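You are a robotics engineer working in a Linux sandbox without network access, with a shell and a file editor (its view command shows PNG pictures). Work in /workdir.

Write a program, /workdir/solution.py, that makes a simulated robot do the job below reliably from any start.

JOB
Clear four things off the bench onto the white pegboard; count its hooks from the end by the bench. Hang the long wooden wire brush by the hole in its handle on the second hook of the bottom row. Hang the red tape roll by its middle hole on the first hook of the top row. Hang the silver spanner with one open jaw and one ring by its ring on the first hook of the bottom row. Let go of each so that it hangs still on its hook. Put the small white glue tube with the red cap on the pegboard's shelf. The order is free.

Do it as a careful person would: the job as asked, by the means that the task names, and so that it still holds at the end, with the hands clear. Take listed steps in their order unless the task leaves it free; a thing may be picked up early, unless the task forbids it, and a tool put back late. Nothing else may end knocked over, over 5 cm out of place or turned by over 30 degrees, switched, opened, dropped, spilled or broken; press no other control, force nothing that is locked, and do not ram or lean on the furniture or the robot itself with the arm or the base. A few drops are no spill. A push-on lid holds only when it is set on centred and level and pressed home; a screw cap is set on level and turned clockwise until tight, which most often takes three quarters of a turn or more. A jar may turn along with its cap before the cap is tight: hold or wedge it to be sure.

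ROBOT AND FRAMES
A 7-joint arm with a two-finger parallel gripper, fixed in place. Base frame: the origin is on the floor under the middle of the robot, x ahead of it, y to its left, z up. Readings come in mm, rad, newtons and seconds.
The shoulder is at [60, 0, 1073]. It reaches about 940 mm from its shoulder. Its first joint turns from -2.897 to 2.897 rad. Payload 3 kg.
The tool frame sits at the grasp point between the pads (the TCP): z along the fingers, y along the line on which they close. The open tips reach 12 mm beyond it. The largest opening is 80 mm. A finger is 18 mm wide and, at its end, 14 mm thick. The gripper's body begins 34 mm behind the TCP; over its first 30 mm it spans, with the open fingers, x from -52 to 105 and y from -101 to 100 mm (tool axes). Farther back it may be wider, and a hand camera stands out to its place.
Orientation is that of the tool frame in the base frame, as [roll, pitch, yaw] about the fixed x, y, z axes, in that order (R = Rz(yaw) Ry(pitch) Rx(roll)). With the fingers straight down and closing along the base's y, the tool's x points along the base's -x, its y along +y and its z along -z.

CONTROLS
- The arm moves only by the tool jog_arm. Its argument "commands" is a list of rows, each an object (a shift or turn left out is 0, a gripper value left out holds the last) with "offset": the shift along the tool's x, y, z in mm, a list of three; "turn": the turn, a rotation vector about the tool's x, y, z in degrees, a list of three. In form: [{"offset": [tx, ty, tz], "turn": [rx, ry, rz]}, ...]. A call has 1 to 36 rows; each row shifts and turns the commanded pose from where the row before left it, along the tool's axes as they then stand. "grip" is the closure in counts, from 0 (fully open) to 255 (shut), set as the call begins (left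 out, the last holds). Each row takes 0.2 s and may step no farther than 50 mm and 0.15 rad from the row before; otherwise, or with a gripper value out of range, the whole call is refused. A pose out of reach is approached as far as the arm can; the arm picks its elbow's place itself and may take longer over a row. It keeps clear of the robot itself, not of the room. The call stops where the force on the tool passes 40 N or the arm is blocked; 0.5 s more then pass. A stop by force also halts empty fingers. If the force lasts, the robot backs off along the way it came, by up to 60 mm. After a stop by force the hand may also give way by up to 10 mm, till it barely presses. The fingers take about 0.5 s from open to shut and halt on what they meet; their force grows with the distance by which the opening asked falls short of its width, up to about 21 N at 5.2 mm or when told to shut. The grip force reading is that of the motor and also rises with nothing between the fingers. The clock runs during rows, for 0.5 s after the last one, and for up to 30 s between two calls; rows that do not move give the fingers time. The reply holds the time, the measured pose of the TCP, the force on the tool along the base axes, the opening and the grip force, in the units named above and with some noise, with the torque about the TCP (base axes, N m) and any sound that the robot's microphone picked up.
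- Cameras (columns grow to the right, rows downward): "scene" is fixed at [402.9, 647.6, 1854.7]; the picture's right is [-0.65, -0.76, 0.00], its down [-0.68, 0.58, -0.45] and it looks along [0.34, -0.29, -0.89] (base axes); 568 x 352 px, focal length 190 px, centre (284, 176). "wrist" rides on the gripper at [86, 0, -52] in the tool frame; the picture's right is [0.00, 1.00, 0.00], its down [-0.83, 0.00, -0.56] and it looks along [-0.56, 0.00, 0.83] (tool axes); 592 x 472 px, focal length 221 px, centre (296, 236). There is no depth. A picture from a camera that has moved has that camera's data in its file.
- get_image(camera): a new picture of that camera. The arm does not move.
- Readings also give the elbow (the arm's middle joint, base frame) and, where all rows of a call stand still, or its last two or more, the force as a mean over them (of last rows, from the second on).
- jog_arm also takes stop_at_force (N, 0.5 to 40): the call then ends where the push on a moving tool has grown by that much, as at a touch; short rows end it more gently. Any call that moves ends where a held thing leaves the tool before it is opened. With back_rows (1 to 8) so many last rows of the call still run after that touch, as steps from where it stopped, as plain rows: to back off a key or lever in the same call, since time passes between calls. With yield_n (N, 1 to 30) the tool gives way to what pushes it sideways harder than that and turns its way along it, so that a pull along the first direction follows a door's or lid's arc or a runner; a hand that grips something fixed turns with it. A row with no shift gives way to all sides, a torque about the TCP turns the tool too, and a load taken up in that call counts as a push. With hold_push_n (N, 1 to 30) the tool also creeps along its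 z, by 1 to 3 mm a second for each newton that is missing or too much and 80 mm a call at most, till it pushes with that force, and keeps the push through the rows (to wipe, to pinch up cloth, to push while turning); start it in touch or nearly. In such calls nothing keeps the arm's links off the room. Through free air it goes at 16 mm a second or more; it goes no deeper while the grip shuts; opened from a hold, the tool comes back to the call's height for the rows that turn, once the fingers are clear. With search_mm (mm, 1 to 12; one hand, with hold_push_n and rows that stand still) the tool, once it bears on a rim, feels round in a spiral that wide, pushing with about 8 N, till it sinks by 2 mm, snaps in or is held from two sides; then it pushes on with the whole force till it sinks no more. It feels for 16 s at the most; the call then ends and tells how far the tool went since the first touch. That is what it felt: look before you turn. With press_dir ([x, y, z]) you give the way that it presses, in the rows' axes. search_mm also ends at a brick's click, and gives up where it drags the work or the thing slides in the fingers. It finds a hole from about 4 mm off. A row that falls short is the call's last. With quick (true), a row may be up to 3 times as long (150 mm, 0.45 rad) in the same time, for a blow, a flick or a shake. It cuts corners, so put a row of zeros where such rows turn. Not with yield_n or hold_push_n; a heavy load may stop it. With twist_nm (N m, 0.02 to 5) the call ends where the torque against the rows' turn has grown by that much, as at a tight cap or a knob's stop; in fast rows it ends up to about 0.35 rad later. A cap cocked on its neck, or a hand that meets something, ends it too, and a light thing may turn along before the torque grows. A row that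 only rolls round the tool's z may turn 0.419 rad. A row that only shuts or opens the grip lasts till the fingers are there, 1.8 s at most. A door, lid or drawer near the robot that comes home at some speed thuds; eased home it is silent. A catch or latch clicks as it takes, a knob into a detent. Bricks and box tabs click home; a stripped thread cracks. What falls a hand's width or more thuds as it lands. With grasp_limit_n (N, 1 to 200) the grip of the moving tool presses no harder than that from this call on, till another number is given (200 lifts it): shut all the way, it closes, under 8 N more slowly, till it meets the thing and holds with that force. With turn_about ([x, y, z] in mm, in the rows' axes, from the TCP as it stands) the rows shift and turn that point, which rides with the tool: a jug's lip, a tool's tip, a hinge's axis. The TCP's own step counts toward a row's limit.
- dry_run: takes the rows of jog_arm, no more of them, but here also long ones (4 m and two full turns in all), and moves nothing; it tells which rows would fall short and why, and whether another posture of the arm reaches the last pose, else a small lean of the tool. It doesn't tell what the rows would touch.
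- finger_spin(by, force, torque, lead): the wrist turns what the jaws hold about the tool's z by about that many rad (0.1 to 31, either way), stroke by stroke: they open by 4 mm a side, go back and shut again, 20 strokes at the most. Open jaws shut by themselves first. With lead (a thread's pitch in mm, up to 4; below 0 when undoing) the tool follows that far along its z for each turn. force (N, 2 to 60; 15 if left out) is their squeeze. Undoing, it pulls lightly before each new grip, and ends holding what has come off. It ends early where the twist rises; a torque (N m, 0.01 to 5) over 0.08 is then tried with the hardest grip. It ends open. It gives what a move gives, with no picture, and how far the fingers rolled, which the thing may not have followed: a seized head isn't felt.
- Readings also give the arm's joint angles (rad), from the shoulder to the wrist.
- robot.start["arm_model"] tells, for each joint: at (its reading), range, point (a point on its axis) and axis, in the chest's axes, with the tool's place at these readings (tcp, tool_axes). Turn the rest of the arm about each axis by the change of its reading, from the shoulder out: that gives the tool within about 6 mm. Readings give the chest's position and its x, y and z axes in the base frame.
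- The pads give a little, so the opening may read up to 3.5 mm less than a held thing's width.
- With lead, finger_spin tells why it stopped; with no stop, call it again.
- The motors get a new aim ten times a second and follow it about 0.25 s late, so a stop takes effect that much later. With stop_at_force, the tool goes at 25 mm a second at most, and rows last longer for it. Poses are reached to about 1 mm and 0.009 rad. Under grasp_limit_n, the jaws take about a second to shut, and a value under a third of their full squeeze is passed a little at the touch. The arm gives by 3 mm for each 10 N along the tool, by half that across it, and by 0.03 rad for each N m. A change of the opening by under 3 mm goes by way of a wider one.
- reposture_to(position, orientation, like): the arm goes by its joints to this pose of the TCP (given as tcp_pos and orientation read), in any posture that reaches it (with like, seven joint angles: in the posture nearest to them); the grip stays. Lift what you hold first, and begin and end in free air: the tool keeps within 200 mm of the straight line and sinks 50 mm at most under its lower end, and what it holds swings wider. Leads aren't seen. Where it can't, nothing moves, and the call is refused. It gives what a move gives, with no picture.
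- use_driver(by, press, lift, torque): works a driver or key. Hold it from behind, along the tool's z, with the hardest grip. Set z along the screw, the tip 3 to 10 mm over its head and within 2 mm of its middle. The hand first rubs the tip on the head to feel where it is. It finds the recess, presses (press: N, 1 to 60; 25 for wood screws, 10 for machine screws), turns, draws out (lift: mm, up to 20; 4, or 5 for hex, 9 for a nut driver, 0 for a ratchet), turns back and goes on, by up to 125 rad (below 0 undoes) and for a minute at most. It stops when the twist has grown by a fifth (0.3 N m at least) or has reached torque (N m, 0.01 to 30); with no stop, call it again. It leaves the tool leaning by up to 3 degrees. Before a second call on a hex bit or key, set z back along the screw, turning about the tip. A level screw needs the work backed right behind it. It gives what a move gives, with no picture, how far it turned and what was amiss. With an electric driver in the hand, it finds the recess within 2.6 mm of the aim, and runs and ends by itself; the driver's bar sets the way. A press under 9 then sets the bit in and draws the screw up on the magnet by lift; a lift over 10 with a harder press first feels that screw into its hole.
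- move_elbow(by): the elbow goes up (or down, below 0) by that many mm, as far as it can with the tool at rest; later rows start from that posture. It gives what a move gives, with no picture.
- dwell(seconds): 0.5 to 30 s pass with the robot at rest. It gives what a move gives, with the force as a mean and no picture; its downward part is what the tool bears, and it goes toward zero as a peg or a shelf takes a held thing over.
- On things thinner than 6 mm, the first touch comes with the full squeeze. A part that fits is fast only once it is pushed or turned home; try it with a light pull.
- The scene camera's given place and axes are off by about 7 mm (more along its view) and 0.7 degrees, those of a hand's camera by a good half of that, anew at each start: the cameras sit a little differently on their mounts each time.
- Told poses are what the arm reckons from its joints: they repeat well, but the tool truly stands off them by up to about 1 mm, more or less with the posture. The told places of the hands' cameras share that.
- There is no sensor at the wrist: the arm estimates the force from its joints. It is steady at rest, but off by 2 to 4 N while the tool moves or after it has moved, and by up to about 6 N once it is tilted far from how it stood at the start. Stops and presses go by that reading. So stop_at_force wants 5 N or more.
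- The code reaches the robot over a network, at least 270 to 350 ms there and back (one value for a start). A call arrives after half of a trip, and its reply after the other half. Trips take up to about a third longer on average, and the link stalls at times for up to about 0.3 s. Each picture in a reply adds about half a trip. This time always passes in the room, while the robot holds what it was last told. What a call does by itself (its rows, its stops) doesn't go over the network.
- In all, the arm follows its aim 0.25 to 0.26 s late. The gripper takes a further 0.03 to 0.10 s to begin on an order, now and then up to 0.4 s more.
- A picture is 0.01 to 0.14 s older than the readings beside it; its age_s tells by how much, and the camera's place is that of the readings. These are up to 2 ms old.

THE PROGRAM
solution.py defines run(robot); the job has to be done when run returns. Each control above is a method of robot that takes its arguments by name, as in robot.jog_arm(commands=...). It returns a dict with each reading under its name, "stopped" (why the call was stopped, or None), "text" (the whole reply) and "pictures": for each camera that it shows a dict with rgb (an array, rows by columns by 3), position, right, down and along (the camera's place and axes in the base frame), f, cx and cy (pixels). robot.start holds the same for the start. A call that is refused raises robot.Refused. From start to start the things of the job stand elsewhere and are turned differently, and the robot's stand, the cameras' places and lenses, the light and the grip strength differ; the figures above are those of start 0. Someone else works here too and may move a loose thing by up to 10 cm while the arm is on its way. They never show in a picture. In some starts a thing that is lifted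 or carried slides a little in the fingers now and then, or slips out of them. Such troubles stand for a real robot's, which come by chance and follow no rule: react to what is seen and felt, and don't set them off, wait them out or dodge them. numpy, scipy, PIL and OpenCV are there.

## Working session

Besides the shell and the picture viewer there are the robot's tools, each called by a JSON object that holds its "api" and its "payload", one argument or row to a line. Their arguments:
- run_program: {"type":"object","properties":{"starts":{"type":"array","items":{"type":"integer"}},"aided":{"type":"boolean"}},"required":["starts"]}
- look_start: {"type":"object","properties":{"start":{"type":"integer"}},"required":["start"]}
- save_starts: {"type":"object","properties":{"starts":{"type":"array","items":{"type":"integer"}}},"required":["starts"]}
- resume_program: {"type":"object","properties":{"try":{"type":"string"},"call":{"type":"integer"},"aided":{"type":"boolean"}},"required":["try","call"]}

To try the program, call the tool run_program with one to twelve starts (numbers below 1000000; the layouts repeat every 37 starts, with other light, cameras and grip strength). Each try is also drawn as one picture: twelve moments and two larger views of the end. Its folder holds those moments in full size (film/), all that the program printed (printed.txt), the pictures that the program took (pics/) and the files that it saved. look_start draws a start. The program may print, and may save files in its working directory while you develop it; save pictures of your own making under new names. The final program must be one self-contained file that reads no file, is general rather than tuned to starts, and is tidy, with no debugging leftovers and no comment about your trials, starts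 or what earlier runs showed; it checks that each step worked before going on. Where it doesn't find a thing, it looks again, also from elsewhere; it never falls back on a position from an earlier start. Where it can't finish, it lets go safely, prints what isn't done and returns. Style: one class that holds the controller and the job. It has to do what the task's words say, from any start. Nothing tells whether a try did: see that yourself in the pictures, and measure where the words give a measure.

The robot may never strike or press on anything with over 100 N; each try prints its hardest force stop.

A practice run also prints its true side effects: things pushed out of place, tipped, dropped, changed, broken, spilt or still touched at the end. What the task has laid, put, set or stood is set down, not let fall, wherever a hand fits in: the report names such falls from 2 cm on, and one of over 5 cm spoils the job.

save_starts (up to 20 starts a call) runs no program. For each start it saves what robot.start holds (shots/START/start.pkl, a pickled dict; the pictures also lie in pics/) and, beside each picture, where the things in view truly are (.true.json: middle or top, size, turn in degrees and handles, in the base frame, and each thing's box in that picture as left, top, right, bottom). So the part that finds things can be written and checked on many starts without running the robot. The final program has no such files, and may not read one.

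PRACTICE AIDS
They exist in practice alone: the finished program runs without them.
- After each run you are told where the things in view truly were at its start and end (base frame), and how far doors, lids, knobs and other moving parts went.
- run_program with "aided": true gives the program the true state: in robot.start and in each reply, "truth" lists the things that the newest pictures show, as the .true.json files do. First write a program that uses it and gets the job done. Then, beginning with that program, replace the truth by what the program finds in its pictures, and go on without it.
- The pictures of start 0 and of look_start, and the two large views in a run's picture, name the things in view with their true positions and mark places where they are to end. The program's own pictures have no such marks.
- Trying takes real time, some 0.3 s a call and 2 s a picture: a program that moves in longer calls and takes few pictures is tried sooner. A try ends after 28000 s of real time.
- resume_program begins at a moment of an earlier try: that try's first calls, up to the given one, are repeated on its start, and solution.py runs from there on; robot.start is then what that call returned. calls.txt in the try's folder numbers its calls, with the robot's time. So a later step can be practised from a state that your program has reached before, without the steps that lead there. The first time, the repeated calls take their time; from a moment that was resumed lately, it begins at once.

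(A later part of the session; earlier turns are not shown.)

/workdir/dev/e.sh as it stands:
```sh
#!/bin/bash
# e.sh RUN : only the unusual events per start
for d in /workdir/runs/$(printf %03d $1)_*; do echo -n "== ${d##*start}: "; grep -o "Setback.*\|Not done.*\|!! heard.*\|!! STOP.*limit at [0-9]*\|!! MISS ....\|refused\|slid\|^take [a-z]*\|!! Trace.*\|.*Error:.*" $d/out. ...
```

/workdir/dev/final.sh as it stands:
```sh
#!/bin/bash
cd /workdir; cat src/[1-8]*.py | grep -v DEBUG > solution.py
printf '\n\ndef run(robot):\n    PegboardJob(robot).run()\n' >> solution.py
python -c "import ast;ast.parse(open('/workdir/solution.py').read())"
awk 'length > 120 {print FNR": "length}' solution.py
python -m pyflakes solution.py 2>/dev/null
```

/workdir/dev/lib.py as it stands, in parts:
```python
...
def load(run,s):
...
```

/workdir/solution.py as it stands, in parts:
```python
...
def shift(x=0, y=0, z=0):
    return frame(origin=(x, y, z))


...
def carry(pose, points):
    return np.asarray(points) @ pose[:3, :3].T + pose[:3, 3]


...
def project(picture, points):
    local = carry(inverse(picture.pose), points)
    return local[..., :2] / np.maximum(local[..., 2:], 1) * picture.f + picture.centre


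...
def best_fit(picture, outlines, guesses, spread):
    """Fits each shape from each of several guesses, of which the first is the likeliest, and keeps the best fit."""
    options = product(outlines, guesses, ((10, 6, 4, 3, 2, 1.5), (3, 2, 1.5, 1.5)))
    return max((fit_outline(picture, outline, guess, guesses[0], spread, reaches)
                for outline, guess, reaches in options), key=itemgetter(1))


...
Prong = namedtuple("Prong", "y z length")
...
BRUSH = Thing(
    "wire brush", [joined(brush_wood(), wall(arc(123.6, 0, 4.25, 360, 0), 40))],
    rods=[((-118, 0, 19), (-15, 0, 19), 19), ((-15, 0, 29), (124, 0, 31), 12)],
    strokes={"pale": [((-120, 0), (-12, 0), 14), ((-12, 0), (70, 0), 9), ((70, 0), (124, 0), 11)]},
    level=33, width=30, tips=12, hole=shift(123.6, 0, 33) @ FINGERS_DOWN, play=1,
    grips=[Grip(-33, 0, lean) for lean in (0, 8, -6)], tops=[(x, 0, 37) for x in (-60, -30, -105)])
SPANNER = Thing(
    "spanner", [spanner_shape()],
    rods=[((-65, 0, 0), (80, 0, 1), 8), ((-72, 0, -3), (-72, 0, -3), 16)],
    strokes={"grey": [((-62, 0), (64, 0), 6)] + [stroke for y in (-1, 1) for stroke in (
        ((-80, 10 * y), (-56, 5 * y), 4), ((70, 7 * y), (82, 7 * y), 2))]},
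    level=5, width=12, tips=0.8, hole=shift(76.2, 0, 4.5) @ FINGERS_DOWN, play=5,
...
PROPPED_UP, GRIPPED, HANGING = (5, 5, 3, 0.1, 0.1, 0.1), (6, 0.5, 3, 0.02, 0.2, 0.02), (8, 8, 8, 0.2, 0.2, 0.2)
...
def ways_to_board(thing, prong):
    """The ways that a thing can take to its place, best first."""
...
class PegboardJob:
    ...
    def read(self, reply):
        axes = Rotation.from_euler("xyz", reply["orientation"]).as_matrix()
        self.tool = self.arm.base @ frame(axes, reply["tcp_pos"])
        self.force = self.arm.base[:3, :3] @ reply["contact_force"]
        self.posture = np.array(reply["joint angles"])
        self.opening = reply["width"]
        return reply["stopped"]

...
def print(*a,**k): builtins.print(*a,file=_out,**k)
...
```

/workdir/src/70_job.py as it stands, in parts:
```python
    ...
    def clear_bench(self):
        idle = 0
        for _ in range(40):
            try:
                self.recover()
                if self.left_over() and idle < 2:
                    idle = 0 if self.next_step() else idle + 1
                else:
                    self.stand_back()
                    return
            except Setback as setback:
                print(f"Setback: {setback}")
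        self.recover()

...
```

{"api": "run_program", "payload": {
  "starts": [114,116,123,124,125,126,127,128,129,130,131,132],
  "aided": true
}}

```text
start 114: the program ran to its end; ended at 635 s after 378 calls; force stops 0; side effects: none; picture: runs/033_start114/film.png
truly, at the start (base frame, mm): wire brush middle [331.0, 358.0, 840.0], turned -166.0 degrees; bottom second pegboard hook top [759.0, -136.0, 1303.0], turned -90.0 degrees; insulating tape roll middle [668.0, 529.0, 829.0], turned -152.0 degrees; top left pegboard hook top [753.0, 118.0, 1507.0], turned -90.0 degrees; spanner middle [556.0, 436.0, 824.0], turned -180.0 degrees; bottom left pegboard hook top [776.0, 118.0, 1302.0], turned -90.0 degrees; glue tube middle [466.0, 519.0, 826.0], turned -176.0 degrees; pegboard shelf top [760.0, -250.0, 1108.0], turned -90.0 degrees
truly, at the end (base frame, mm): wire brush middle [711.0, -136.0, 1181.0], turned -180.0 degrees; bottom second pegboard hook top [759.0, -136.0, 1303.0], turned -90.0 degrees; insulating tape roll middle [745.0, 118.0, 1489.0], turned -77.0 degrees; top left pegboard hook top [753.0, 118.0, 1507.0], turned -90.0 degrees; spanner middle [774.0, 128.0, 1220.0], turned -161.0 degrees; bottom left pegboard hook top [776.0, 118.0, 1302.0], turned -90.0 degrees; glue tube middle [761.0, -276.0, 1114.0], turned 180.0 degrees; pegboard shelf top [760.0, -250.0, 1108.0], turned -90.0 degrees
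truly, parts that move: magnifier lens turns from 0 (shut) to 55 (open) degrees: 0 at the start, 0 to 0 on the way, 0 at the end

start 116: the program ran to its end; ended at 550 s after 329 calls; force stops 0; side effects: none; picture: runs/033_start116/film.png
truly, at the start (base frame, mm): wire brush middle [50.0, 500.0, 840.0], turned 122.0 degrees; bottom second pegboard hook top [659.0, -136.0, 1303.0], turned -90.0 degrees; insulating tape roll middle [262.0, 560.0, 829.0], turned 176.0 degrees; top left pegboard hook top [653.0, 118.0, 1507.0], turned -90.0 degrees; spanner middle [669.0, 564.0, 824.0], turned 65.0 degrees; bottom left pegboard hook top [676.0, 118.0, 1302.0], turned -90.0 degrees; glue tube middle [175.0, 489.0, 826.0], turned 62.0 degrees; pegboard shelf top [660.0, -250.0, 1108.0], turned -90.0 degrees
truly, at the end (base frame, mm): wire brush middle [611.0, -136.0, 1181.0], turned -179.0 degrees; bottom second pegboard hook top [659.0, -136.0, 1303.0], turned -90.0 degrees; insulating tape roll middle [645.0, 118.0, 1489.0], turned -89.0 degrees; top left pegboard hook top [653.0, 118.0, 1507.0], turned -90.0 degrees; spanner middle [673.0, 128.0, 1220.0], turned -160.0 degrees; bottom left pegboard hook top [676.0, 118.0, 1302.0], turned -90.0 degrees; glue tube middle [660.0, -276.0, 1114.0], turned 180.0 degrees; pegboard shelf top [660.0, -250.0, 1108.0], turned -90.0 degrees
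truly, parts that move: magnifier lens turns from 0 (shut) to 55 (open) degrees: 0 at the start, 0 to 0 on the way, 0 at the end; stripper handle turns from 0 (shut) to 22 (open) degrees: -0 at the start, -0 to -0 on the way, -0 at the end

start 123: the program ran to its end; ended at 539 s after 340 calls; force stops 0; side effects: none; picture: runs/033_start123/film.png
truly, at the start (base frame, mm): wire brush middle [246.0, 485.0, 840.0], turned -122.0 degrees; bottom second pegboard hook top [709.0, -86.0, 1303.0], turned -90.0 degrees; insulating tape roll middle [510.0, 556.0, 829.0], turned -179.0 degrees; top left pegboard hook top [703.0, 168.0, 1507.0], turned -90.0 degrees; spanner middle [616.0, 618.0, 824.0], turned -60.0 degrees; bottom left pegboard hook top [726.0, 168.0, 1302.0], turned -90.0 degrees; glue tube middle [394.0, 570.0, 826.0], turned 132.0 degrees; pegboard shelf top [710.0, -200.0, 1108.0], turned -90.0 degrees
truly, at the end (base frame, mm): wire brush middle [661.0, -88.0, 1181.0], turned -179.0 degrees; bottom second pegboard hook top [709.0, -86.0, 1303.0], turned -90.0 degrees; insulating tape roll middle [697.0, 168.0, 1489.0], turned -87.0 degrees; top left pegboard hook top [703.0, 168.0, 1507.0], turned -90.0 degrees; spanner middle [722.0, 178.0, 1220.0], turned -162.0 degrees; bottom left pegboard hook top [726.0, 168.0, 1302.0], turned -90.0 degrees; glue tube middle [713.0, -225.0, 1114.0], turned -180.0 degrees; pegboard shelf top [710.0, -200.0, 1108.0], turned -90.0 degrees
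truly, parts that move: magnifier lens turns from 0 (shut) to 55 (open) degrees: 0 at the start, 0 to 0 on the way, 0 at the end

start 124: the program ran to its end; ended at 550 s after 343 calls; force stops 0; side effects: none; picture: runs/033_start124/film.png
truly, at the start (base frame, mm): wire brush middle [123.0, 398.0, 840.0], turned 151.0 degrees; bottom second pegboard hook top [709.0, -136.0, 1303.0], turned -90.0 degrees; insulating tape roll middle [604.0, 489.0, 829.0], turned 26.0 degrees; top left pegboard hook top [703.0, 118.0, 1507.0], turned -90.0 degrees; spanner middle [459.0, 589.0, 824.0], turned -174.0 degrees; bottom left pegboard hook top [726.0, 118.0, 1302.0], turned -90.0 degrees; glue tube middle [112.0, 575.0, 826.0], turned 151.0 degrees; pegboard shelf top [710.0, -250.0, 1108.0], turned -90.0 degrees
truly, at the end (base frame, mm): wire brush middle [661.0, -137.0, 1181.0], turned -180.0 degrees; bottom second pegboard hook top [709.0, -136.0, 1303.0], turned -90.0 degrees; insulating tape roll middle [696.0, 118.0, 1489.0], turned 79.0 degrees; top left pegboard hook top [703.0, 118.0, 1507.0], turned -90.0 degrees; spanner middle [721.0, 129.0, 1220.0], turned -170.0 degrees; bottom left pegboard hook top [726.0, 118.0, 1302.0], turned -90.0 degrees; glue tube middle [721.0, -276.0, 1114.0], turned -180.0 degrees; pegboard shelf top [710.0, -250.0, 1108.0], turned -90.0 degrees

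start 125: the program ran to its end; ended at 656 s after 396 calls; force stops 0; side effects: none; picture: runs/033_start125/film.png
truly, at the start (base frame, mm): wire brush middle [99.0, 634.0, 840.0], turned 138.0 degrees; bottom second pegboard hook top [659.0, -36.0, 1303.0], turned -90.0 degrees; insulating tape roll middle [436.0, 574.0, 829.0], turned -64.0 degrees; top left pegboard hook top [653.0, 218.0, 1507.0], turned -90.0 degrees; spanner middle [498.0, 468.0, 824.0], turned -16.0 degrees; bottom left pegboard hook top [676.0, 218.0, 1302.0], turned -90.0 degrees; glue tube middle [391.0, 668.0, 826.0], turned 171.0 degrees; pegboard shelf top [660.0, -150.0, 1108.0], turned -90.0 degrees
truly, at the end (base frame, mm): wire brush middle [611.0, -37.0, 1181.0], turned -179.0 degrees; bottom second pegboard hook top [659.0, -36.0, 1303.0], turned -90.0 degrees; insulating tape roll middle [645.0, 218.0, 1489.0], turned -93.0 degrees; top left pegboard hook top [653.0, 218.0, 1507.0], turned -90.0 degrees; spanner middle [671.0, 228.0, 1220.0], turned -162.0 degrees; bottom left pegboard hook top [676.0, 218.0, 1302.0], turned -90.0 degrees; glue tube middle [654.0, -176.0, 1114.0], turned 0.0 degrees; pegboard shelf top [660.0, -150.0, 1108.0], turned -90.0 degrees
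truly, parts that move: magnifier lens turns from 0 (shut) to 55 (open) degrees: 0 at the start, 0 to 0 on the way, 0 at the end

start 126: the program ran to its end; ended at 594 s after 359 calls; force stops 0; side effects: none; picture: runs/033_start126/film.png
truly, at the start (base frame, mm): wire brush middle [329.0, 467.0, 840.0], turned -56.0 degrees; bottom second pegboard hook top [709.0, -136.0, 1303.0], turned -90.0 degrees; insulating tape roll middle [521.0, 558.0, 829.0], turned -2.0 degrees; top left pegboard hook top [703.0, 118.0, 1507.0], turned -90.0 degrees; spanner middle [696.0, 387.0, 824.0], turned -168.0 degrees; bottom left pegboard hook top [726.0, 118.0, 1302.0], turned -90.0 degrees; glue tube middle [196.0, 524.0, 826.0], turned 115.0 degrees; pegboard shelf top [710.0, -250.0, 1108.0], turned -90.0 degrees
truly, at the end (base frame, mm): wire brush middle [661.0, -135.0, 1181.0], turned -180.0 degrees; bottom second pegboard hook top [709.0, -136.0, 1303.0], turned -90.0 degrees; insulating tape roll middle [697.0, 118.0, 1489.0], turned -80.0 degrees; top left pegboard hook top [703.0, 118.0, 1507.0], turned -90.0 degrees; spanner middle [723.0, 128.0, 1220.0], turned -161.0 degrees; bottom left pegboard hook top [726.0, 118.0, 1302.0], turned -90.0 degrees; glue tube middle [712.0, -276.0, 1114.0], turned 180.0 degrees; pegboard shelf top [710.0, -250.0, 1108.0], turned -90.0 degrees
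truly, parts that move: magnifier lens turns from 0 (shut) to 55 (open) degrees: 0 at the start, 0 to 0 on the way, 0 at the end

start 127: the program ran to its end; ended at 510 s after 320 calls; force stops 0; side effects: none; picture: runs/033_start127/film.png
truly, at the start (base frame, mm): wire brush middle [187.0, 546.0, 840.0], turned 92.0 degrees; bottom second pegboard hook top [659.0, -86.0, 1303.0], turned -90.0 degrees; insulating tape roll middle [400.0, 527.0, 829.0], turned 150.0 degrees; spanner middle [504.0, 491.0, 824.0], turned 101.0 degrees; bottom left pegboard hook top [676.0, 168.0, 1302.0], turned -90.0 degrees; glue tube middle [84.0, 603.0, 826.0], turned -155.0 degrees; pegboard shelf top [660.0, -200.0, 1108.0], turned -90.0 degrees
truly, at the end (base frame, mm): wire brush middle [611.0, -87.0, 1181.0], turned -178.0 degrees; bottom second pegboard hook top [659.0, -86.0, 1303.0], turned -90.0 degrees; insulating tape roll middle [645.0, 168.0, 1489.0], turned 92.0 degrees; top left pegboard hook top [653.0, 168.0, 1507.0], turned -90.0 degrees; spanner middle [672.0, 178.0, 1220.0], turned -159.0 degrees; bottom left pegboard hook top [676.0, 168.0, 1302.0], turned -90.0 degrees; glue tube middle [656.0, -225.0, 1114.0], turned 180.0 degrees; pegboard shelf top [660.0, -200.0, 1108.0], turned -90.0 degrees

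start 128: the program ran to its end; ended at 480 s after 304 calls; force stops 0; side effects: none; picture: runs/033_start128/film.png
truly, at the start (base frame, mm): wire brush middle [137.0, 419.0, 840.0], turned 24.0 degrees; bottom second pegboard hook top [709.0, -86.0, 1303.0], turned -90.0 degrees; insulating tape roll middle [603.0, 612.0, 829.0], turned 0.0 degrees; top left pegboard hook top [703.0, 168.0, 1507.0], turned -90.0 degrees; spanner middle [588.0, 416.0, 824.0], turned 150.0 degrees; bottom left pegboard hook top [726.0, 168.0, 1302.0], turned -90.0 degrees; glue tube middle [327.0, 502.0, 826.0], turned 170.0 degrees; pegboard shelf top [710.0, -200.0, 1108.0], turned -90.0 degrees
truly, at the end (base frame, mm): wire brush middle [661.0, -88.0, 1181.0], turned -178.0 degrees; bottom second pegboard hook top [709.0, -86.0, 1303.0], turned -90.0 degrees; insulating tape roll middle [694.0, 168.0, 1489.0], turned 92.0 degrees; top left pegboard hook top [703.0, 168.0, 1507.0], turned -90.0 degrees; spanner middle [722.0, 179.0, 1220.0], turned -168.0 degrees; bottom left pegboard hook top [726.0, 168.0, 1302.0], turned -90.0 degrees; glue tube middle [707.0, -226.0, 1114.0], turned -180.0 degrees; pegboard shelf top [710.0, -200.0, 1108.0], turned -90.0 degrees
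truly, parts that move: magnifier lens turns from 0 (shut) to 55 (open) degrees: 0 at the start, 0 to 0 on the way, 0 at the end

start 129: the program ran to its end; ended at 656 s after 389 calls; force stops 0; side effects: none; picture: runs/033_start129/film.png
truly, at the start (base frame, mm): wire brush middle [219.0, 474.0, 840.0], turned 121.0 degrees; bottom second pegboard hook top [709.0, -86.0, 1303.0], turned -90.0 degrees; insulating tape roll middle [547.0, 523.0, 829.0], turned -99.0 degrees; top left pegboard hook top [703.0, 168.0, 1507.0], turned -90.0 degrees; spanner middle [674.0, 460.0, 824.0], turned 100.0 degrees; bottom left pegboard hook top [726.0, 168.0, 1302.0], turned -90.0 degrees; glue tube middle [405.0, 403.0, 826.0], turned -114.0 degrees; pegboard shelf top [710.0, -200.0, 1108.0], turned -90.0 degrees
truly, at the end (base frame, mm): wire brush middle [661.0, -88.0, 1181.0], turned -178.0 degrees; bottom second pegboard hook top [709.0, -86.0, 1303.0], turned -90.0 degrees; insulating tape roll middle [694.0, 168.0, 1489.0], turned 80.0 degrees; top left pegboard hook top [703.0, 168.0, 1507.0], turned -90.0 degrees; spanner middle [722.0, 179.0, 1220.0], turned -167.0 degrees; bottom left pegboard hook top [726.0, 168.0, 1302.0], turned -90.0 degrees; glue tube middle [711.0, -225.0, 1114.0], turned 180.0 degrees; pegboard shelf top [710.0, -200.0, 1108.0], turned -90.0 degrees
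truly, parts that move: magnifier lens turns from 0 (shut) to 55 (open) degrees: 0 at the start, 0 to 0 on the way, 0 at the end; lamp switch turns from -13 (shut) to 13 (open) degrees: -13 at the start, -13 to -13 on the way, -13 at the end

start 130: the program ran to its end; ended at 560 s after 351 calls; force stops 0; side effects: none; picture: runs/033_start130/film.png
truly, at the start (base frame, mm): wire brush middle [127.0, 483.0, 840.0], turned 36.0 degrees; bottom second pegboard hook top [709.0, -136.0, 1303.0], turned -90.0 degrees; insulating tape roll middle [519.0, 580.0, 829.0], turned -43.0 degrees; top left pegboard hook top [703.0, 118.0, 1507.0], turned -90.0 degrees; spanner middle [498.0, 448.0, 824.0], turned 172.0 degrees; bottom left pegboard hook top [726.0, 118.0, 1302.0], turned -90.0 degrees; glue tube middle [317.0, 444.0, 826.0], turned -141.0 degrees; pegboard shelf top [710.0, -250.0, 1108.0], turned -90.0 degrees
truly, at the end (base frame, mm): wire brush middle [661.0, -136.0, 1181.0], turned 180.0 degrees; bottom second pegboard hook top [709.0, -136.0, 1303.0], turned -90.0 degrees; insulating tape roll middle [696.0, 118.0, 1489.0], turned 89.0 degrees; top left pegboard hook top [703.0, 118.0, 1507.0], turned -90.0 degrees; spanner middle [723.0, 129.0, 1220.0], turned -163.0 degrees; bottom left pegboard hook top [726.0, 118.0, 1302.0], turned -90.0 degrees; glue tube middle [711.0, -275.0, 1114.0], turned -180.0 degrees; pegboard shelf top [710.0, -250.0, 1108.0], turned -90.0 degrees
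truly, parts that move: magnifier lens turns from 0 (shut) to 55 (open) degrees: 0 at the start, 0 to 0 on the way, 0 at the end

start 131: the program ran to its end; ended at 541 s after 335 calls; force stops 0; side effects: none; picture: runs/033_start131/film.png
truly, at the start (base frame, mm): wire brush middle [347.0, 540.0, 840.0], turned -179.0 degrees; bottom second pegboard hook top [709.0, -36.0, 1303.0], turned -90.0 degrees; insulating tape roll middle [529.0, 596.0, 829.0], turned -88.0 degrees; top left pegboard hook top [703.0, 218.0, 1507.0], turned -90.0 degrees; spanner middle [683.0, 593.0, 824.0], turned 11.0 degrees; bottom left pegboard hook top [726.0, 218.0, 1302.0], turned -90.0 degrees; glue tube middle [59.0, 513.0, 826.0], turned 178.0 degrees; pegboard shelf top [710.0, -150.0, 1108.0], turned -90.0 degrees
truly, at the end (base frame, mm): wire brush middle [661.0, -37.0, 1181.0], turned -180.0 degrees; bottom second pegboard hook top [709.0, -36.0, 1303.0], turned -90.0 degrees; insulating tape roll middle [696.0, 218.0, 1488.0], turned -91.0 degrees; top left pegboard hook top [703.0, 218.0, 1507.0], turned -90.0 degrees; spanner middle [721.0, 229.0, 1220.0], turned -170.0 degrees; bottom left pegboard hook top [726.0, 218.0, 1302.0], turned -90.0 degrees; glue tube middle [709.0, -175.0, 1114.0], turned 1.0 degrees; pegboard shelf top [710.0, -150.0, 1108.0], turned -90.0 degrees

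start 132: the program ran to its end; ended at 792 s after 461 calls; force stops 0; side effects: none; picture: runs/033_start132/film.png
truly, at the start (base frame, mm): wire brush middle [278.0, 716.0, 840.0], turned -93.0 degrees; bottom second pegboard hook top [659.0, -36.0, 1303.0], turned -90.0 degrees; insulating tape roll middle [378.0, 684.0, 829.0], turned -121.0 degrees; top left pegboard hook top [653.0, 218.0, 1507.0], turned -90.0 degrees; spanner middle [552.0, 482.0, 824.0], turned -174.0 degrees; bottom left pegboard hook top [676.0, 218.0, 1302.0], turned -90.0 degrees; glue tube middle [188.0, 609.0, 826.0], turned -51.0 degrees; pegboard shelf top [660.0, -150.0, 1108.0], turned -90.0 degrees
truly, at the end (base frame, mm): wire brush middle [611.0, -36.0, 1181.0], turned -179.0 degrees; bottom second pegboard hook top [659.0, -36.0, 1303.0], turned -90.0 degrees; insulating tape roll middle [645.0, 218.0, 1489.0], turned -93.0 degrees; top left pegboard hook top [653.0, 218.0, 1507.0], turned -90.0 degrees; spanner middle [673.0, 228.0, 1220.0], turned -160.0 degrees; bottom left pegboard hook top [676.0, 218.0, 1302.0], turned -90.0 degrees; glue tube middle [659.0, -176.0, 1114.0], turned 180.0 degrees; pegboard shelf top [660.0, -150.0, 1108.0], turned -90.0 degrees
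```

```bash
cd /workdir; dev/e.sh 33; for d in runs/033*; do echo -n "${d#runs/033_start}: $(grep -c lag $d/out.txt)/$(grep -c sunk $d/out.txt) red $(grep -o 'red [0-9]*' $d/out.txt | cut -c5- | tr '\n' ',') "; done; echo; for n in "tape roll" "wire brush" spanner; do grep -h -o "shows $n [0-9.]*" runs/03[123]*/out.txt | awk '{print $NF}' | sort -g | head -8 | tr '\n' ' '; echo $n; done; grep -h -o "hold \[[^]]*\] [0-9.]*" runs/03[123]*/out.txt | awk '{print $NF}' | sort -g | head -20 | tr '\n' ' '
```

```text
== 114: gl|ta|wi|MOVED|wi|thud|LEFT|wi|sp|slid|sp|SLIP|sp|
== 116: gl|ta|wi|sp|sp|slid|sp|
== 123: gl|ta|MOVED|ta|wi|sp|slid|sp|
== 124: gl|ta|wi|SLIP|wi|sp|slid|sp|
== 125: ta|wi|SLIP|wi|thud|LEFT|wi|gl|slid|gl|SLIP|gl|sp|slid|sp|
== 126: gl|ta|MOVED|ta|wi|sp|LEFT|sp|slid|sp|
== 127: gl|ta|wi|MOVED|wi|sp|slid|sp|
== 128: gl|ta|wi|sp|slid|sp|
== 129: gl|ta|MOVED|ta|wi|SLIP|wi|SLIP|wi|sp|LEFT|sp|slid|sp|
== 130: gl|ta|wi|!! MISS 0.43|!! MISS 0.52|sp|slid|sp|SLIP|sp|slid|sp|
== 131: gl|ta|MOVED|ta|wi|sp|slid|sp|
== 132: gl|thud|LEFT|gl|thud|LEFT|ta|MOVED|ta|SLIP|ta|wi|slid|gl|wi|SLIP|wi|sp|slid|sp|
114: 32/4 red 382,,,,375, 116: 32/4 red 329,352, 123: 32/4 red 439,396, 124: 32/4 red 538,,394, 125: 32/4 red ,,,,,144,208, 126: 32/4 red 305,,,331, 127: 32/4 red 263,318, 128: 32/4 red 253,317, 129: 32/4 red 328,,,,,350, 130: 32/4 red 326,,345, 131: 32/4 red 76,179, 132: 32/4 red ,,,,,,385,,404, 
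0.67 0.68 0.7 0.71 0.72 0.73 0.73 0.74 tape roll
0.81 0.82 0.84 0.86 0.86 0.88 0.88 0.88 wire brush
0.6 0.61 0.64 0.65 0.66 0.66 0.66 0.66 spanner
0.52 0.54 0.55 0.57 0.58 0.59 0.59 0.6 0.61 0.62 0.62 0.62 0.63 0.64 0.64 0.64 0.64 0.64 0.64 0.64 
```

```bash
cd /workdir && python - <<'EOF'
exec(open('/workdir/dev/lib.py').read())
for s in (123,124,127,128,131):
    L=load(33,s);out=[]
    ks=[k for k,o in enumerate(L['log']) if o['why']=='shows_on_board'][-5:]
    for th in (SPANNER,BRUSH):
        place=shift(z=-th.play)@ways_to_board(th,Prong(*L['prongs'][th.name]))[0][-1]
        r=[best_fit(L['pic'](k),th.outlines,[place],HANGING) for k in ks[1:]]
        print(s,th.name,[project(L['pic'](k),carry(a,(-80,0,4))).round(1).tolist() for k,(a,b) in zip(ks[1:],r)],[[ (t['centre'],t['yaw']) for t in L['log'][k]['truth'] if t['name']==th.name] for k in (ks[0],ks[1],ks[-1])])
EOF
dev/final.sh; wc solution.py; grep -n -i "debug\|truth\|trial\|start [0-9]" solution.py; python -m pyflakes solution.py 2>&1 | head -3
```

```text
123 spanner [[424.9, 83.3], [424.9, 82.9], [424.8, 83.4], [424.7, 83.0]] [[([722.0, 178.0, 1220.0], -162.0)], [([722.0, 178.0, 1220.0], -162.0)], [([722.0, 178.0, 1220.0], -162.0)]]
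123 wire brush [[221.0, 4.3], [221.0, 4.6], [221.0, 4.2], [221.0, 3.8]] [[([661.0, -88.0, 1181.0], -179.0)], [([661.0, -88.0, 1181.0], -179.0)], [([661.0, -88.0, 1181.0], -179.0)]]
124 spanner [[429.0, 79.1], [429.0, 78.9], [429.0, 79.0], [429.1, 79.0]] [[([721.0, 129.0, 1220.0], -170.0)], [([721.0, 129.0, 1220.0], -170.0)], [([721.0, 129.0, 1220.0], -170.0)]]
124 wire brush [[221.7, 2.4], [221.9, 2.1], [221.7, 1.7], [221.8, 2.0]] [[([661.0, -137.0, 1181.0], -180.0)], [([661.0, -137.0, 1181.0], -180.0)], [([661.0, -137.0, 1181.0], -180.0)]]
127 spanner [[429.3, 79.6], [429.3, 80.0], [429.3, 79.7], [429.3, 80.6]] [[([672.0, 178.0, 1220.0], -159.0)], [([672.0, 178.0, 1220.0], -159.0)], [([672.0, 178.0, 1220.0], -159.0)]]
127 wire brush [[220.3, -2.6], [220.9, -4.5], [220.4, -4.9], [220.3, -6.0]] [[([611.0, -87.0, 1181.0], -178.0)], [([611.0, -87.0, 1181.0], -178.0)], [([611.0, -87.0, 1181.0], -178.0)]]
128 spanner [[428.6, 78.7], [428.6, 78.5], [428.6, 78.6], [428.6, 78.7]] [[([722.0, 179.0, 1220.0], -168.0)], [([722.0, 179.0, 1220.0], -168.0)], [([722.0, 179.0, 1220.0], -168.0)]]
128 wire brush [[221.6, -2.2], [221.4, -2.6], [221.8, -2.7], [221.8, -2.9]] [[([661.0, -88.0, 1181.0], -178.0)], [([661.0, -88.0, 1181.0], -178.0)], [([661.0, -88.0, 1181.0], -178.0)]]
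131 spanner [[424.6, 81.0], [424.5, 81.0], [424.7, 80.6], [424.6, 80.9]] [[([721.0, 229.0, 1220.0], -170.0)], [([721.0, 229.0, 1220.0], -170.0)], [([721.0, 229.0, 1220.0], -170.0)]]
131 wire brush [[223.0, -0.4], [223.1, -0.5], [223.0, -0.3], [222.9, -0.4]] [[([661.0, -37.0, 1181.0], -180.0)], [([661.0, -37.0, 1181.0], -180.0)], [([661.0, -37.0, 1181.0], -180.0)]]
 1383  8645 69261 solution.py
python3.13: No module named pyflakes
```

```bash
cd /workdir && sed -i 's/except Setback as setback:/except (Setback, self.robot.Refused) as setback:/' src/70_job.py && dev/final.sh && python - <<'EOF'
import ast,re,builtins,symtable
src=open('/workdir/solution.py').read();t=ast.parse(src)
loads={n.id for n in ast.walk(t) if isinstance(n,ast.Name) and isinstance(n.ctx,ast.Load)}|{n.attr for n in ast.walk(t) if isinstance(n,ast.Attribute) and isinstance(n.ctx,ast.Load)}
defs={n.name for n in ast.walk(t) if isinstance(n,(ast.FunctionDef,ast.ClassDef))}|{n.id for n in ast.walk(t) if isinstance(n,ast.Name) and isinstance(n.ctx,ast.Store)}|{(a.asname or a.name) for n in ast.walk(t) if isinstance(n,(ast.Import,ast.ImportFrom)) for a in n.names}|{n.attr for n in ast.walk(t) if isinstance(n,ast.Attribute) and isinstance(n.ctx,ast.Store)}
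print('unused',defs-loads)
for f in ast.walk(t):
    if isinstance(f,ast.FunctionDef):
        l={n.id for n in ast.walk(f) if isinstance(n,ast.Name) and isinstance(n.ctx,ast.Load)}
        u=({n.id for n in ast.walk(f) if isinstance(n,ast.Name) and isinstance(n.ctx,ast.Store)}|{a.arg for a in f.args.args})-l-{'_'}
        if u: print(f.name,u)
g={};exec(src,g)
def walk(s):
    for x in s.get_symbols():
        if x.is_global() and x.is_referenced() and x.get_name() not in g and not hasattr(builtins,x.get_name()): print('undefined',x.get_name())
    for c in s.get_children(): walk(c)
walk(symtable.symtable(src,'s','exec'))
EOF
tail -22 solution.py; md5sum solution.py
```

```text
                self.recover()
                if self.left_over() and idle < 2:
                    idle = 0 if self.next_step() else idle + 1
                else:
                    self.stand_back()
                    return
            except (Setback, self.robot.Refused) as setback:
                print(f"Setback: {setback}")
        self.recover()

    def run(self):
        try:
            self.measure_board()
            self.clear_bench()
        except (Setback, self.robot.Refused) as setback:
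            print(f"Gave up: {setback}")
        for thing in self.left_over():
            print(f"Not done: the {thing.name} is not on the pegboard.")


def run(robot):
    PegboardJob(robot).run()
5f18ac078c72347169d031a22966fb5d  solution.py
```

{"api": "run_program", "payload": {
  "starts": [133,134,135,136,137,138,139,140,141,142,143,144]
}}

```text
start 133: the program ran to its end; ended at 511 s after 331 calls; force stops 0; side effects: none; picture: runs/034_start133/film.png
truly, at the start (base frame, mm): wire brush middle [143.0, 456.0, 840.0], turned -178.0 degrees; bottom second pegboard hook top [709.0, -136.0, 1303.0], turned -90.0 degrees; insulating tape roll middle [500.0, 547.0, 829.0], turned 77.0 degrees; top left pegboard hook top [703.0, 118.0, 1507.0], turned -90.0 degrees; spanner middle [695.0, 364.0, 824.0], turned -8.0 degrees; bottom left pegboard hook top [726.0, 118.0, 1302.0], turned -90.0 degrees; glue tube middle [509.0, 436.0, 826.0], turned 158.0 degrees; pegboard shelf top [710.0, -250.0, 1108.0], turned -90.0 degrees
truly, at the end (base frame, mm): wire brush middle [661.0, -134.0, 1181.0], turned 178.0 degrees; bottom second pegboard hook top [709.0, -136.0, 1303.0], turned -90.0 degrees; insulating tape roll middle [695.0, 118.0, 1489.0], turned -95.0 degrees; top left pegboard hook top [703.0, 118.0, 1507.0], turned -90.0 degrees; spanner middle [723.0, 128.0, 1220.0], turned -160.0 degrees; bottom left pegboard hook top [726.0, 118.0, 1302.0], turned -90.0 degrees; glue tube middle [708.0, -276.0, 1114.0], turned -180.0 degrees; pegboard shelf top [710.0, -250.0, 1108.0], turned -90.0 degrees
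truly, parts that move: throttle knob turns from 0 (shut) to 230 (open) degrees: 0 at the start, 0 to 0 on the way, 0 at the end
Setback: the wire brush is not where it was

start 134: the program ran to its end; ended at 535 s after 337 calls; force stops 0; side effects: none; picture: runs/034_start134/film.png
truly, at the start (base frame, mm): wire brush middle [188.0, 522.0, 840.0], turned 40.0 degrees; bottom second pegboard hook top [759.0, -136.0, 1303.0], turned -90.0 degrees; insulating tape roll middle [488.0, 555.0, 829.0], turned 9.0 degrees; top left pegboard hook top [753.0, 118.0, 1507.0], turned -90.0 degrees; spanner middle [726.0, 506.0, 824.0], turned 163.0 degrees; bottom left pegboard hook top [776.0, 118.0, 1302.0], turned -90.0 degrees; glue tube middle [374.0, 511.0, 826.0], turned 40.0 degrees; pegboard shelf top [760.0, -250.0, 1108.0], turned -90.0 degrees
truly, at the end (base frame, mm): wire brush middle [711.0, -136.0, 1181.0], turned -180.0 degrees; bottom second pegboard hook top [759.0, -136.0, 1303.0], turned -90.0 degrees; insulating tape roll middle [746.0, 118.0, 1489.0], turned 103.0 degrees; top left pegboard hook top [753.0, 118.0, 1507.0], turned -90.0 degrees; spanner middle [771.0, 128.0, 1220.0], turned -160.0 degrees; bottom left pegboard hook top [776.0, 118.0, 1302.0], turned -90.0 degrees; glue tube middle [753.0, -275.0, 1114.0], turned 0.0 degrees; pegboard shelf top [760.0, -250.0, 1108.0], turned -90.0 degrees
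truly, parts that move: magnifier lens turns from 0 (shut) to 55 (open) degrees: 0 at the start, 0 to 0 on the way, 0 at the end; motor sprocket turns from 0 (shut) to 360 (open) degrees: 0 at the start, 0 to 0 on the way, 0 at the end; stripper handle turns from 0 (shut) to 22 (open) degrees: -0 at the start, -0 to -0 on the way, -0 at the end

start 135: the program ran to its end; ended at 602 s after 367 calls; force stops 0; side effects: none; picture: runs/034_start135/film.png
truly, at the start (base frame, mm): wire brush middle [445.0, 209.0, 840.0], turned 99.0 degrees; bottom second pegboard hook top [441.0, -633.0, 1303.0], turned -135.0 degrees; insulating tape roll middle [706.0, 0.0, 829.0], turned 97.0 degrees; top left pegboard hook top [616.0, -448.0, 1507.0], turned -135.0 degrees; spanner middle [821.0, -282.0, 824.0], turned -132.0 degrees; bottom left pegboard hook top [632.0, -465.0, 1302.0], turned -135.0 degrees; glue tube middle [722.0, 109.0, 826.0], turned 154.0 degrees; pegboard shelf top [361.0, -715.0, 1108.0], turned -135.0 degrees
truly, at the end (base frame, mm): wire brush middle [407.0, -599.0, 1181.0], turned 135.0 degrees; bottom second pegboard hook top [441.0, -633.0, 1303.0], turned -135.0 degrees; insulating tape roll middle [610.0, -443.0, 1489.0], turned 49.0 degrees; top left pegboard hook top [616.0, -448.0, 1507.0], turned -135.0 degrees; spanner middle [636.0, -455.0, 1220.0], turned 157.0 degrees; bottom left pegboard hook top [632.0, -465.0, 1302.0], turned -135.0 degrees; glue tube middle [339.0, -729.0, 1114.0], turned 135.0 degrees; pegboard shelf top [361.0, -715.0, 1108.0], turned -135.0 degrees
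truly, parts that move: magnifier lens turns from 0 (shut) to 55 (open) degrees: 0 at the start, 0 to 0 on the way, 0 at the end
Setback: the tape roll is not where it was

start 136: the program ran to its end; ended at 520 s after 320 calls; force stops 0; side effects: none; picture: runs/034_start136/film.png
truly, at the start (base frame, mm): wire brush middle [452.0, 241.0, 840.0], turned 171.0 degrees; bottom second pegboard hook top [406.0, -597.0, 1303.0], turned -135.0 degrees; insulating tape roll middle [750.0, -124.0, 829.0], turned -73.0 degrees; top left pegboard hook top [580.0, -413.0, 1507.0], turned -135.0 degrees; spanner middle [610.0, -112.0, 824.0], turned -49.0 degrees; bottom left pegboard hook top [597.0, -430.0, 1302.0], turned -135.0 degrees; glue tube middle [645.0, 102.0, 826.0], turned 8.0 degrees; pegboard shelf top [326.0, -679.0, 1108.0], turned -135.0 degrees; magnifier lens middle [989.0, -1.0, 1149.0], turned to 0.0 degrees (shut 0.0, open 55.0)
truly, at the end (base frame, mm): wire brush middle [371.0, -564.0, 1181.0], turned 135.0 degrees; bottom second pegboard hook top [406.0, -597.0, 1303.0], turned -135.0 degrees; insulating tape roll middle [575.0, -408.0, 1489.0], turned -133.0 degrees; top left pegboard hook top [580.0, -413.0, 1507.0], turned -135.0 degrees; spanner middle [601.0, -419.0, 1220.0], turned 152.0 degrees; bottom left pegboard hook top [597.0, -430.0, 1302.0], turned -135.0 degrees; glue tube middle [306.0, -695.0, 1114.0], turned -44.0 degrees; pegboard shelf top [326.0, -679.0, 1108.0], turned -135.0 degrees
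truly, parts that move: magnifier lens turns from 0 (shut) to 55 (open) degrees: 0 at the start, 0 to 0 on the way, 0 at the end

start 137: the program ran to its end; ended at 1198 s after 689 calls; force stops 0; side effects: none; picture: runs/034_start137/film.png
truly, at the start (base frame, mm): wire brush middle [33.0, 428.0, 840.0], turned 28.0 degrees; bottom second pegboard hook top [509.0, -86.0, 1303.0], turned -90.0 degrees; insulating tape roll middle [388.0, 644.0, 829.0], turned -3.0 degrees; top left pegboard hook top [503.0, 168.0, 1507.0], turned -90.0 degrees; spanner middle [460.0, 528.0, 824.0], turned -80.0 degrees; bottom left pegboard hook top [526.0, 168.0, 1302.0], turned -90.0 degrees; glue tube middle [239.0, 388.0, 826.0], turned 160.0 degrees; pegboard shelf top [510.0, -200.0, 1108.0], turned -90.0 degrees
truly, at the end (base frame, mm): wire brush middle [461.0, -92.0, 1181.0], turned -170.0 degrees; bottom second pegboard hook top [509.0, -86.0, 1303.0], turned -90.0 degrees; insulating tape roll middle [497.0, 169.0, 1489.0], turned 93.0 degrees; top left pegboard hook top [503.0, 168.0, 1507.0], turned -90.0 degrees; spanner middle [521.0, 179.0, 1220.0], turned -168.0 degrees; bottom left pegboard hook top [526.0, 168.0, 1302.0], turned -90.0 degrees; glue tube middle [523.0, -226.0, 1117.0], turned 0.0 degrees; pegboard shelf top [510.0, -200.0, 1108.0], turned -90.0 degrees
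Setback: the held thing left the tool; the commanded pose is now the measured one
Setback: stopped in row 8: the held thing left the tool; the commanded pose is now the measured one
Setback: the spanner is not where it was
Setback: the glue tube did not stay on the board
Not done: the glue tube is not on the pegboard.

start 138: the program ran to its end; ended at 514 s after 319 calls; force stops 0; side effects: none; picture: runs/034_start138/film.png
truly, at the start (base frame, mm): wire brush middle [442.0, 284.0, 840.0], turned -110.0 degrees; bottom second pegboard hook top [476.0, -597.0, 1303.0], turned -135.0 degrees; insulating tape roll middle [808.0, 70.0, 829.0], turned 160.0 degrees; top left pegboard hook top [651.0, -413.0, 1507.0], turned -135.0 degrees; spanner middle [808.0, -144.0, 824.0], turned 10.0 degrees; bottom left pegboard hook top [668.0, -430.0, 1302.0], turned -135.0 degrees; glue tube middle [648.0, 177.0, 826.0], turned 49.0 degrees; pegboard shelf top [396.0, -679.0, 1108.0], turned -135.0 degrees
truly, at the end (base frame, mm): wire brush middle [441.0, -564.0, 1181.0], turned 136.0 degrees; bottom second pegboard hook top [476.0, -597.0, 1303.0], turned -135.0 degrees; insulating tape roll middle [646.0, -408.0, 1489.0], turned -127.0 degrees; top left pegboard hook top [651.0, -413.0, 1507.0], turned -135.0 degrees; spanner middle [672.0, -420.0, 1220.0], turned 158.0 degrees; bottom left pegboard hook top [668.0, -430.0, 1302.0], turned -135.0 degrees; glue tube middle [380.0, -698.0, 1114.0], turned 135.0 degrees; pegboard shelf top [396.0, -679.0, 1108.0], turned -135.0 degrees
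truly, parts that move: magnifier lens turns from 0 (shut) to 55 (open) degrees: 0 at the start, 0 to 0 on the way, 0 at the end

start 139: the program ran to its end; ended at 539 s after 330 calls; force stops 0; side effects: none; picture: runs/034_start139/film.png
truly, at the start (base frame, mm): wire brush middle [177.0, 434.0, 840.0], turned 2.0 degrees; bottom second pegboard hook top [709.0, -136.0, 1303.0], turned -90.0 degrees; insulating tape roll middle [520.0, 547.0, 829.0], turned 65.0 degrees; top left pegboard hook top [703.0, 118.0, 1507.0], turned -90.0 degrees; spanner middle [673.0, 547.0, 824.0], turned 73.0 degrees; bottom left pegboard hook top [726.0, 118.0, 1302.0], turned -90.0 degrees; glue tube middle [134.0, 519.0, 826.0], turned 18.0 degrees; pegboard shelf top [710.0, -250.0, 1108.0], turned -90.0 degrees
truly, at the end (base frame, mm): wire brush middle [661.0, -137.0, 1181.0], turned -179.0 degrees; bottom second pegboard hook top [709.0, -136.0, 1303.0], turned -90.0 degrees; insulating tape roll middle [695.0, 118.0, 1489.0], turned 87.0 degrees; top left pegboard hook top [703.0, 118.0, 1507.0], turned -90.0 degrees; spanner middle [722.0, 129.0, 1220.0], turned -168.0 degrees; bottom left pegboard hook top [726.0, 118.0, 1302.0], turned -90.0 degrees; glue tube middle [707.0, -276.0, 1114.0], turned -180.0 degrees; pegboard shelf top [710.0, -250.0, 1108.0], turned -90.0 degrees
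truly, parts that move: magnifier lens turns from 0 (shut) to 55 (open) degrees: 0 at the start, 0 to 0 on the way, 0 at the end
Setback: the tape roll is not where it was

start 140: the program ran to its end; ended at 620 s after 385 calls; force stops 0; side effects: none; picture: runs/034_start140/film.png
truly, at the start (base frame, mm): wire brush middle [148.0, 578.0, 840.0], turned -105.0 degrees; bottom second pegboard hook top [709.0, -86.0, 1303.0], turned -90.0 degrees; insulating tape roll middle [557.0, 628.0, 829.0], turned 87.0 degrees; top left pegboard hook top [703.0, 168.0, 1507.0], turned -90.0 degrees; spanner middle [687.0, 501.0, 824.0], turned 125.0 degrees; bottom left pegboard hook top [726.0, 168.0, 1302.0], turned -90.0 degrees; glue tube middle [377.0, 497.0, 826.0], turned 28.0 degrees; pegboard shelf top [710.0, -200.0, 1108.0], turned -90.0 degrees
truly, at the end (base frame, mm): wire brush middle [661.0, -86.0, 1181.0], turned -179.0 degrees; bottom second pegboard hook top [709.0, -86.0, 1303.0], turned -90.0 degrees; insulating tape roll middle [695.0, 168.0, 1489.0], turned -83.0 degrees; top left pegboard hook top [703.0, 168.0, 1507.0], turned -90.0 degrees; spanner middle [723.0, 178.0, 1220.0], turned -161.0 degrees; bottom left pegboard hook top [726.0, 168.0, 1302.0], turned -90.0 degrees; glue tube middle [713.0, -226.0, 1114.0], turned 180.0 degrees; pegboard shelf top [710.0, -200.0, 1108.0], turned -90.0 degrees
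Setback: the held thing left the tool; the commanded pose is now the measured one
Setback: the wire brush is not where it was

start 141: the program ran to its end; ended at 502 s after 321 calls; force stops 0; side effects: none; picture: runs/034_start141/film.png
truly, at the start (base frame, mm): wire brush middle [212.0, 596.0, 840.0], turned 156.0 degrees; bottom second pegboard hook top [559.0, 64.0, 1303.0], turned -90.0 degrees; insulating tape roll middle [156.0, 777.0, 829.0], turned -179.0 degrees; top left pegboard hook top [553.0, 318.0, 1507.0], turned -90.0 degrees; spanner middle [510.0, 611.0, 824.0], turned 143.0 degrees; bottom left pegboard hook top [576.0, 318.0, 1302.0], turned -90.0 degrees; glue tube middle [-11.0, 732.0, 826.0], turned -174.0 degrees; pegboard shelf top [560.0, -50.0, 1108.0], turned -90.0 degrees
truly, at the end (base frame, mm): wire brush middle [511.0, 71.0, 1181.0], turned 170.0 degrees; bottom second pegboard hook top [559.0, 64.0, 1303.0], turned -90.0 degrees; insulating tape roll middle [545.0, 318.0, 1489.0], turned -90.0 degrees; top left pegboard hook top [553.0, 318.0, 1507.0], turned -90.0 degrees; spanner middle [573.0, 328.0, 1220.0], turned -162.0 degrees; bottom left pegboard hook top [576.0, 318.0, 1302.0], turned -90.0 degrees; glue tube middle [560.0, -75.0, 1114.0], turned -180.0 degrees; pegboard shelf top [560.0, -50.0, 1108.0], turned -90.0 degrees
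truly, parts that move: magnifier lens turns from 0 (shut) to 55 (open) degrees: 0 at the start, 0 to 0 on the way, 0 at the end
Setback: the tape roll is not where it was

start 142: the program ran to its end; ended at 565 s after 361 calls; force stops 0; side effects: none; picture: runs/034_start142/film.png
truly, at the start (base frame, mm): wire brush middle [508.0, 313.0, 840.0], turned -67.0 degrees; bottom second pegboard hook top [441.0, -562.0, 1303.0], turned -135.0 degrees; insulating tape roll middle [779.0, 93.0, 829.0], turned -16.0 degrees; top left pegboard hook top [616.0, -378.0, 1507.0], turned -135.0 degrees; spanner middle [890.0, -97.0, 824.0], turned -162.0 degrees; bottom left pegboard hook top [632.0, -394.0, 1302.0], turned -135.0 degrees; glue tube middle [713.0, 119.0, 826.0], turned 45.0 degrees; pegboard shelf top [361.0, -644.0, 1108.0], turned -135.0 degrees
truly, at the end (base frame, mm): wire brush middle [406.0, -529.0, 1181.0], turned 137.0 degrees; bottom second pegboard hook top [441.0, -562.0, 1303.0], turned -135.0 degrees; insulating tape roll middle [611.0, -373.0, 1489.0], turned 50.0 degrees; top left pegboard hook top [616.0, -378.0, 1507.0], turned -135.0 degrees; spanner middle [638.0, -385.0, 1220.0], turned 153.0 degrees; bottom left pegboard hook top [632.0, -394.0, 1302.0], turned -135.0 degrees; glue tube middle [335.0, -654.0, 1114.0], turned -45.0 degrees; pegboard shelf top [361.0, -644.0, 1108.0], turned -135.0 degrees
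truly, parts that move: magnifier lens turns from 0 (shut) to 55 (open) degrees: 0 at the start, 0 to 0 on the way, 0 at the end; stripper handle turns from 0 (shut) to 22 (open) degrees: -0 at the start, -0 to -0 on the way, -0 at the end
Setback: the wire brush slipped out of the fingers
Setback: stopped in row 32: the held thing left the tool; the commanded pose is now the measured one

start 143: the program ran to its end; ended at 612 s after 373 calls; force stops 0; side effects: none; picture: runs/034_start143/film.png
truly, at the start (base frame, mm): wire brush middle [443.0, 264.0, 840.0], turned -100.0 degrees; bottom second pegboard hook top [406.0, -597.0, 1303.0], turned -135.0 degrees; insulating tape roll middle [610.0, 187.0, 829.0], turned 5.0 degrees; top left pegboard hook top [580.0, -413.0, 1507.0], turned -135.0 degrees; spanner middle [776.0, -115.0, 824.0], turned -8.0 degrees; bottom left pegboard hook top [597.0, -430.0, 1302.0], turned -135.0 degrees; glue tube middle [407.0, 75.0, 826.0], turned 162.0 degrees; pegboard shelf top [326.0, -679.0, 1108.0], turned -135.0 degrees; magnifier lens middle [989.0, -1.0, 1149.0], turned to 0.0 degrees (shut 0.0, open 55.0)
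truly, at the end (base frame, mm): wire brush middle [370.0, -564.0, 1181.0], turned 136.0 degrees; bottom second pegboard hook top [406.0, -597.0, 1303.0], turned -135.0 degrees; insulating tape roll middle [576.0, -409.0, 1489.0], turned 42.0 degrees; top left pegboard hook top [580.0, -413.0, 1507.0], turned -135.0 degrees; spanner middle [601.0, -420.0, 1220.0], turned 150.0 degrees; bottom left pegboard hook top [597.0, -430.0, 1302.0], turned -135.0 degrees; glue tube middle [301.0, -691.0, 1114.0], turned -45.0 degrees; pegboard shelf top [326.0, -679.0, 1108.0], turned -135.0 degrees
truly, parts that move: magnifier lens turns from 0 (shut) to 55 (open) degrees: 0 at the start, 0 to 0 on the way, 0 at the end; motor sprocket turns from 0 (shut) to 360 (open) degrees: 0 at the start, 0 to 0 on the way, 0 at the end
Setback: the glue tube slipped out of the fingers
Setback: stopped in row 19: the held thing left the tool; the commanded pose is now the measured one

start 144: the program ran to its end; ended at 532 s after 313 calls; force stops 0; side effects: none; picture: runs/034_start144/film.png
truly, at the start (base frame, mm): wire brush middle [349.0, 592.0, 840.0], turned 104.0 degrees; bottom second pegboard hook top [709.0, -86.0, 1303.0], turned -90.0 degrees; insulating tape roll middle [523.0, 591.0, 829.0], turned -44.0 degrees; top left pegboard hook top [703.0, 168.0, 1507.0], turned -90.0 degrees; spanner middle [685.0, 585.0, 824.0], turned 31.0 degrees; bottom left pegboard hook top [726.0, 168.0, 1302.0], turned -90.0 degrees; glue tube middle [118.0, 576.0, 826.0], turned -52.0 degrees; pegboard shelf top [710.0, -200.0, 1108.0], turned -90.0 degrees
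truly, at the end (base frame, mm): wire brush middle [661.0, -88.0, 1181.0], turned -178.0 degrees; bottom second pegboard hook top [709.0, -86.0, 1303.0], turned -90.0 degrees; insulating tape roll middle [696.0, 168.0, 1488.0], turned 90.0 degrees; top left pegboard hook top [703.0, 168.0, 1507.0], turned -90.0 degrees; spanner middle [722.0, 179.0, 1220.0], turned -167.0 degrees; bottom left pegboard hook top [726.0, 168.0, 1302.0], turned -90.0 degrees; glue tube middle [706.0, -226.0, 1114.0], turned -180.0 degrees; pegboard shelf top [710.0, -200.0, 1108.0], turned -90.0 degrees
truly, parts that move: magnifier lens turns from 0 (shut) to 55 (open) degrees: 0 at the start, 0 to 0 on the way, 0 at the end
```

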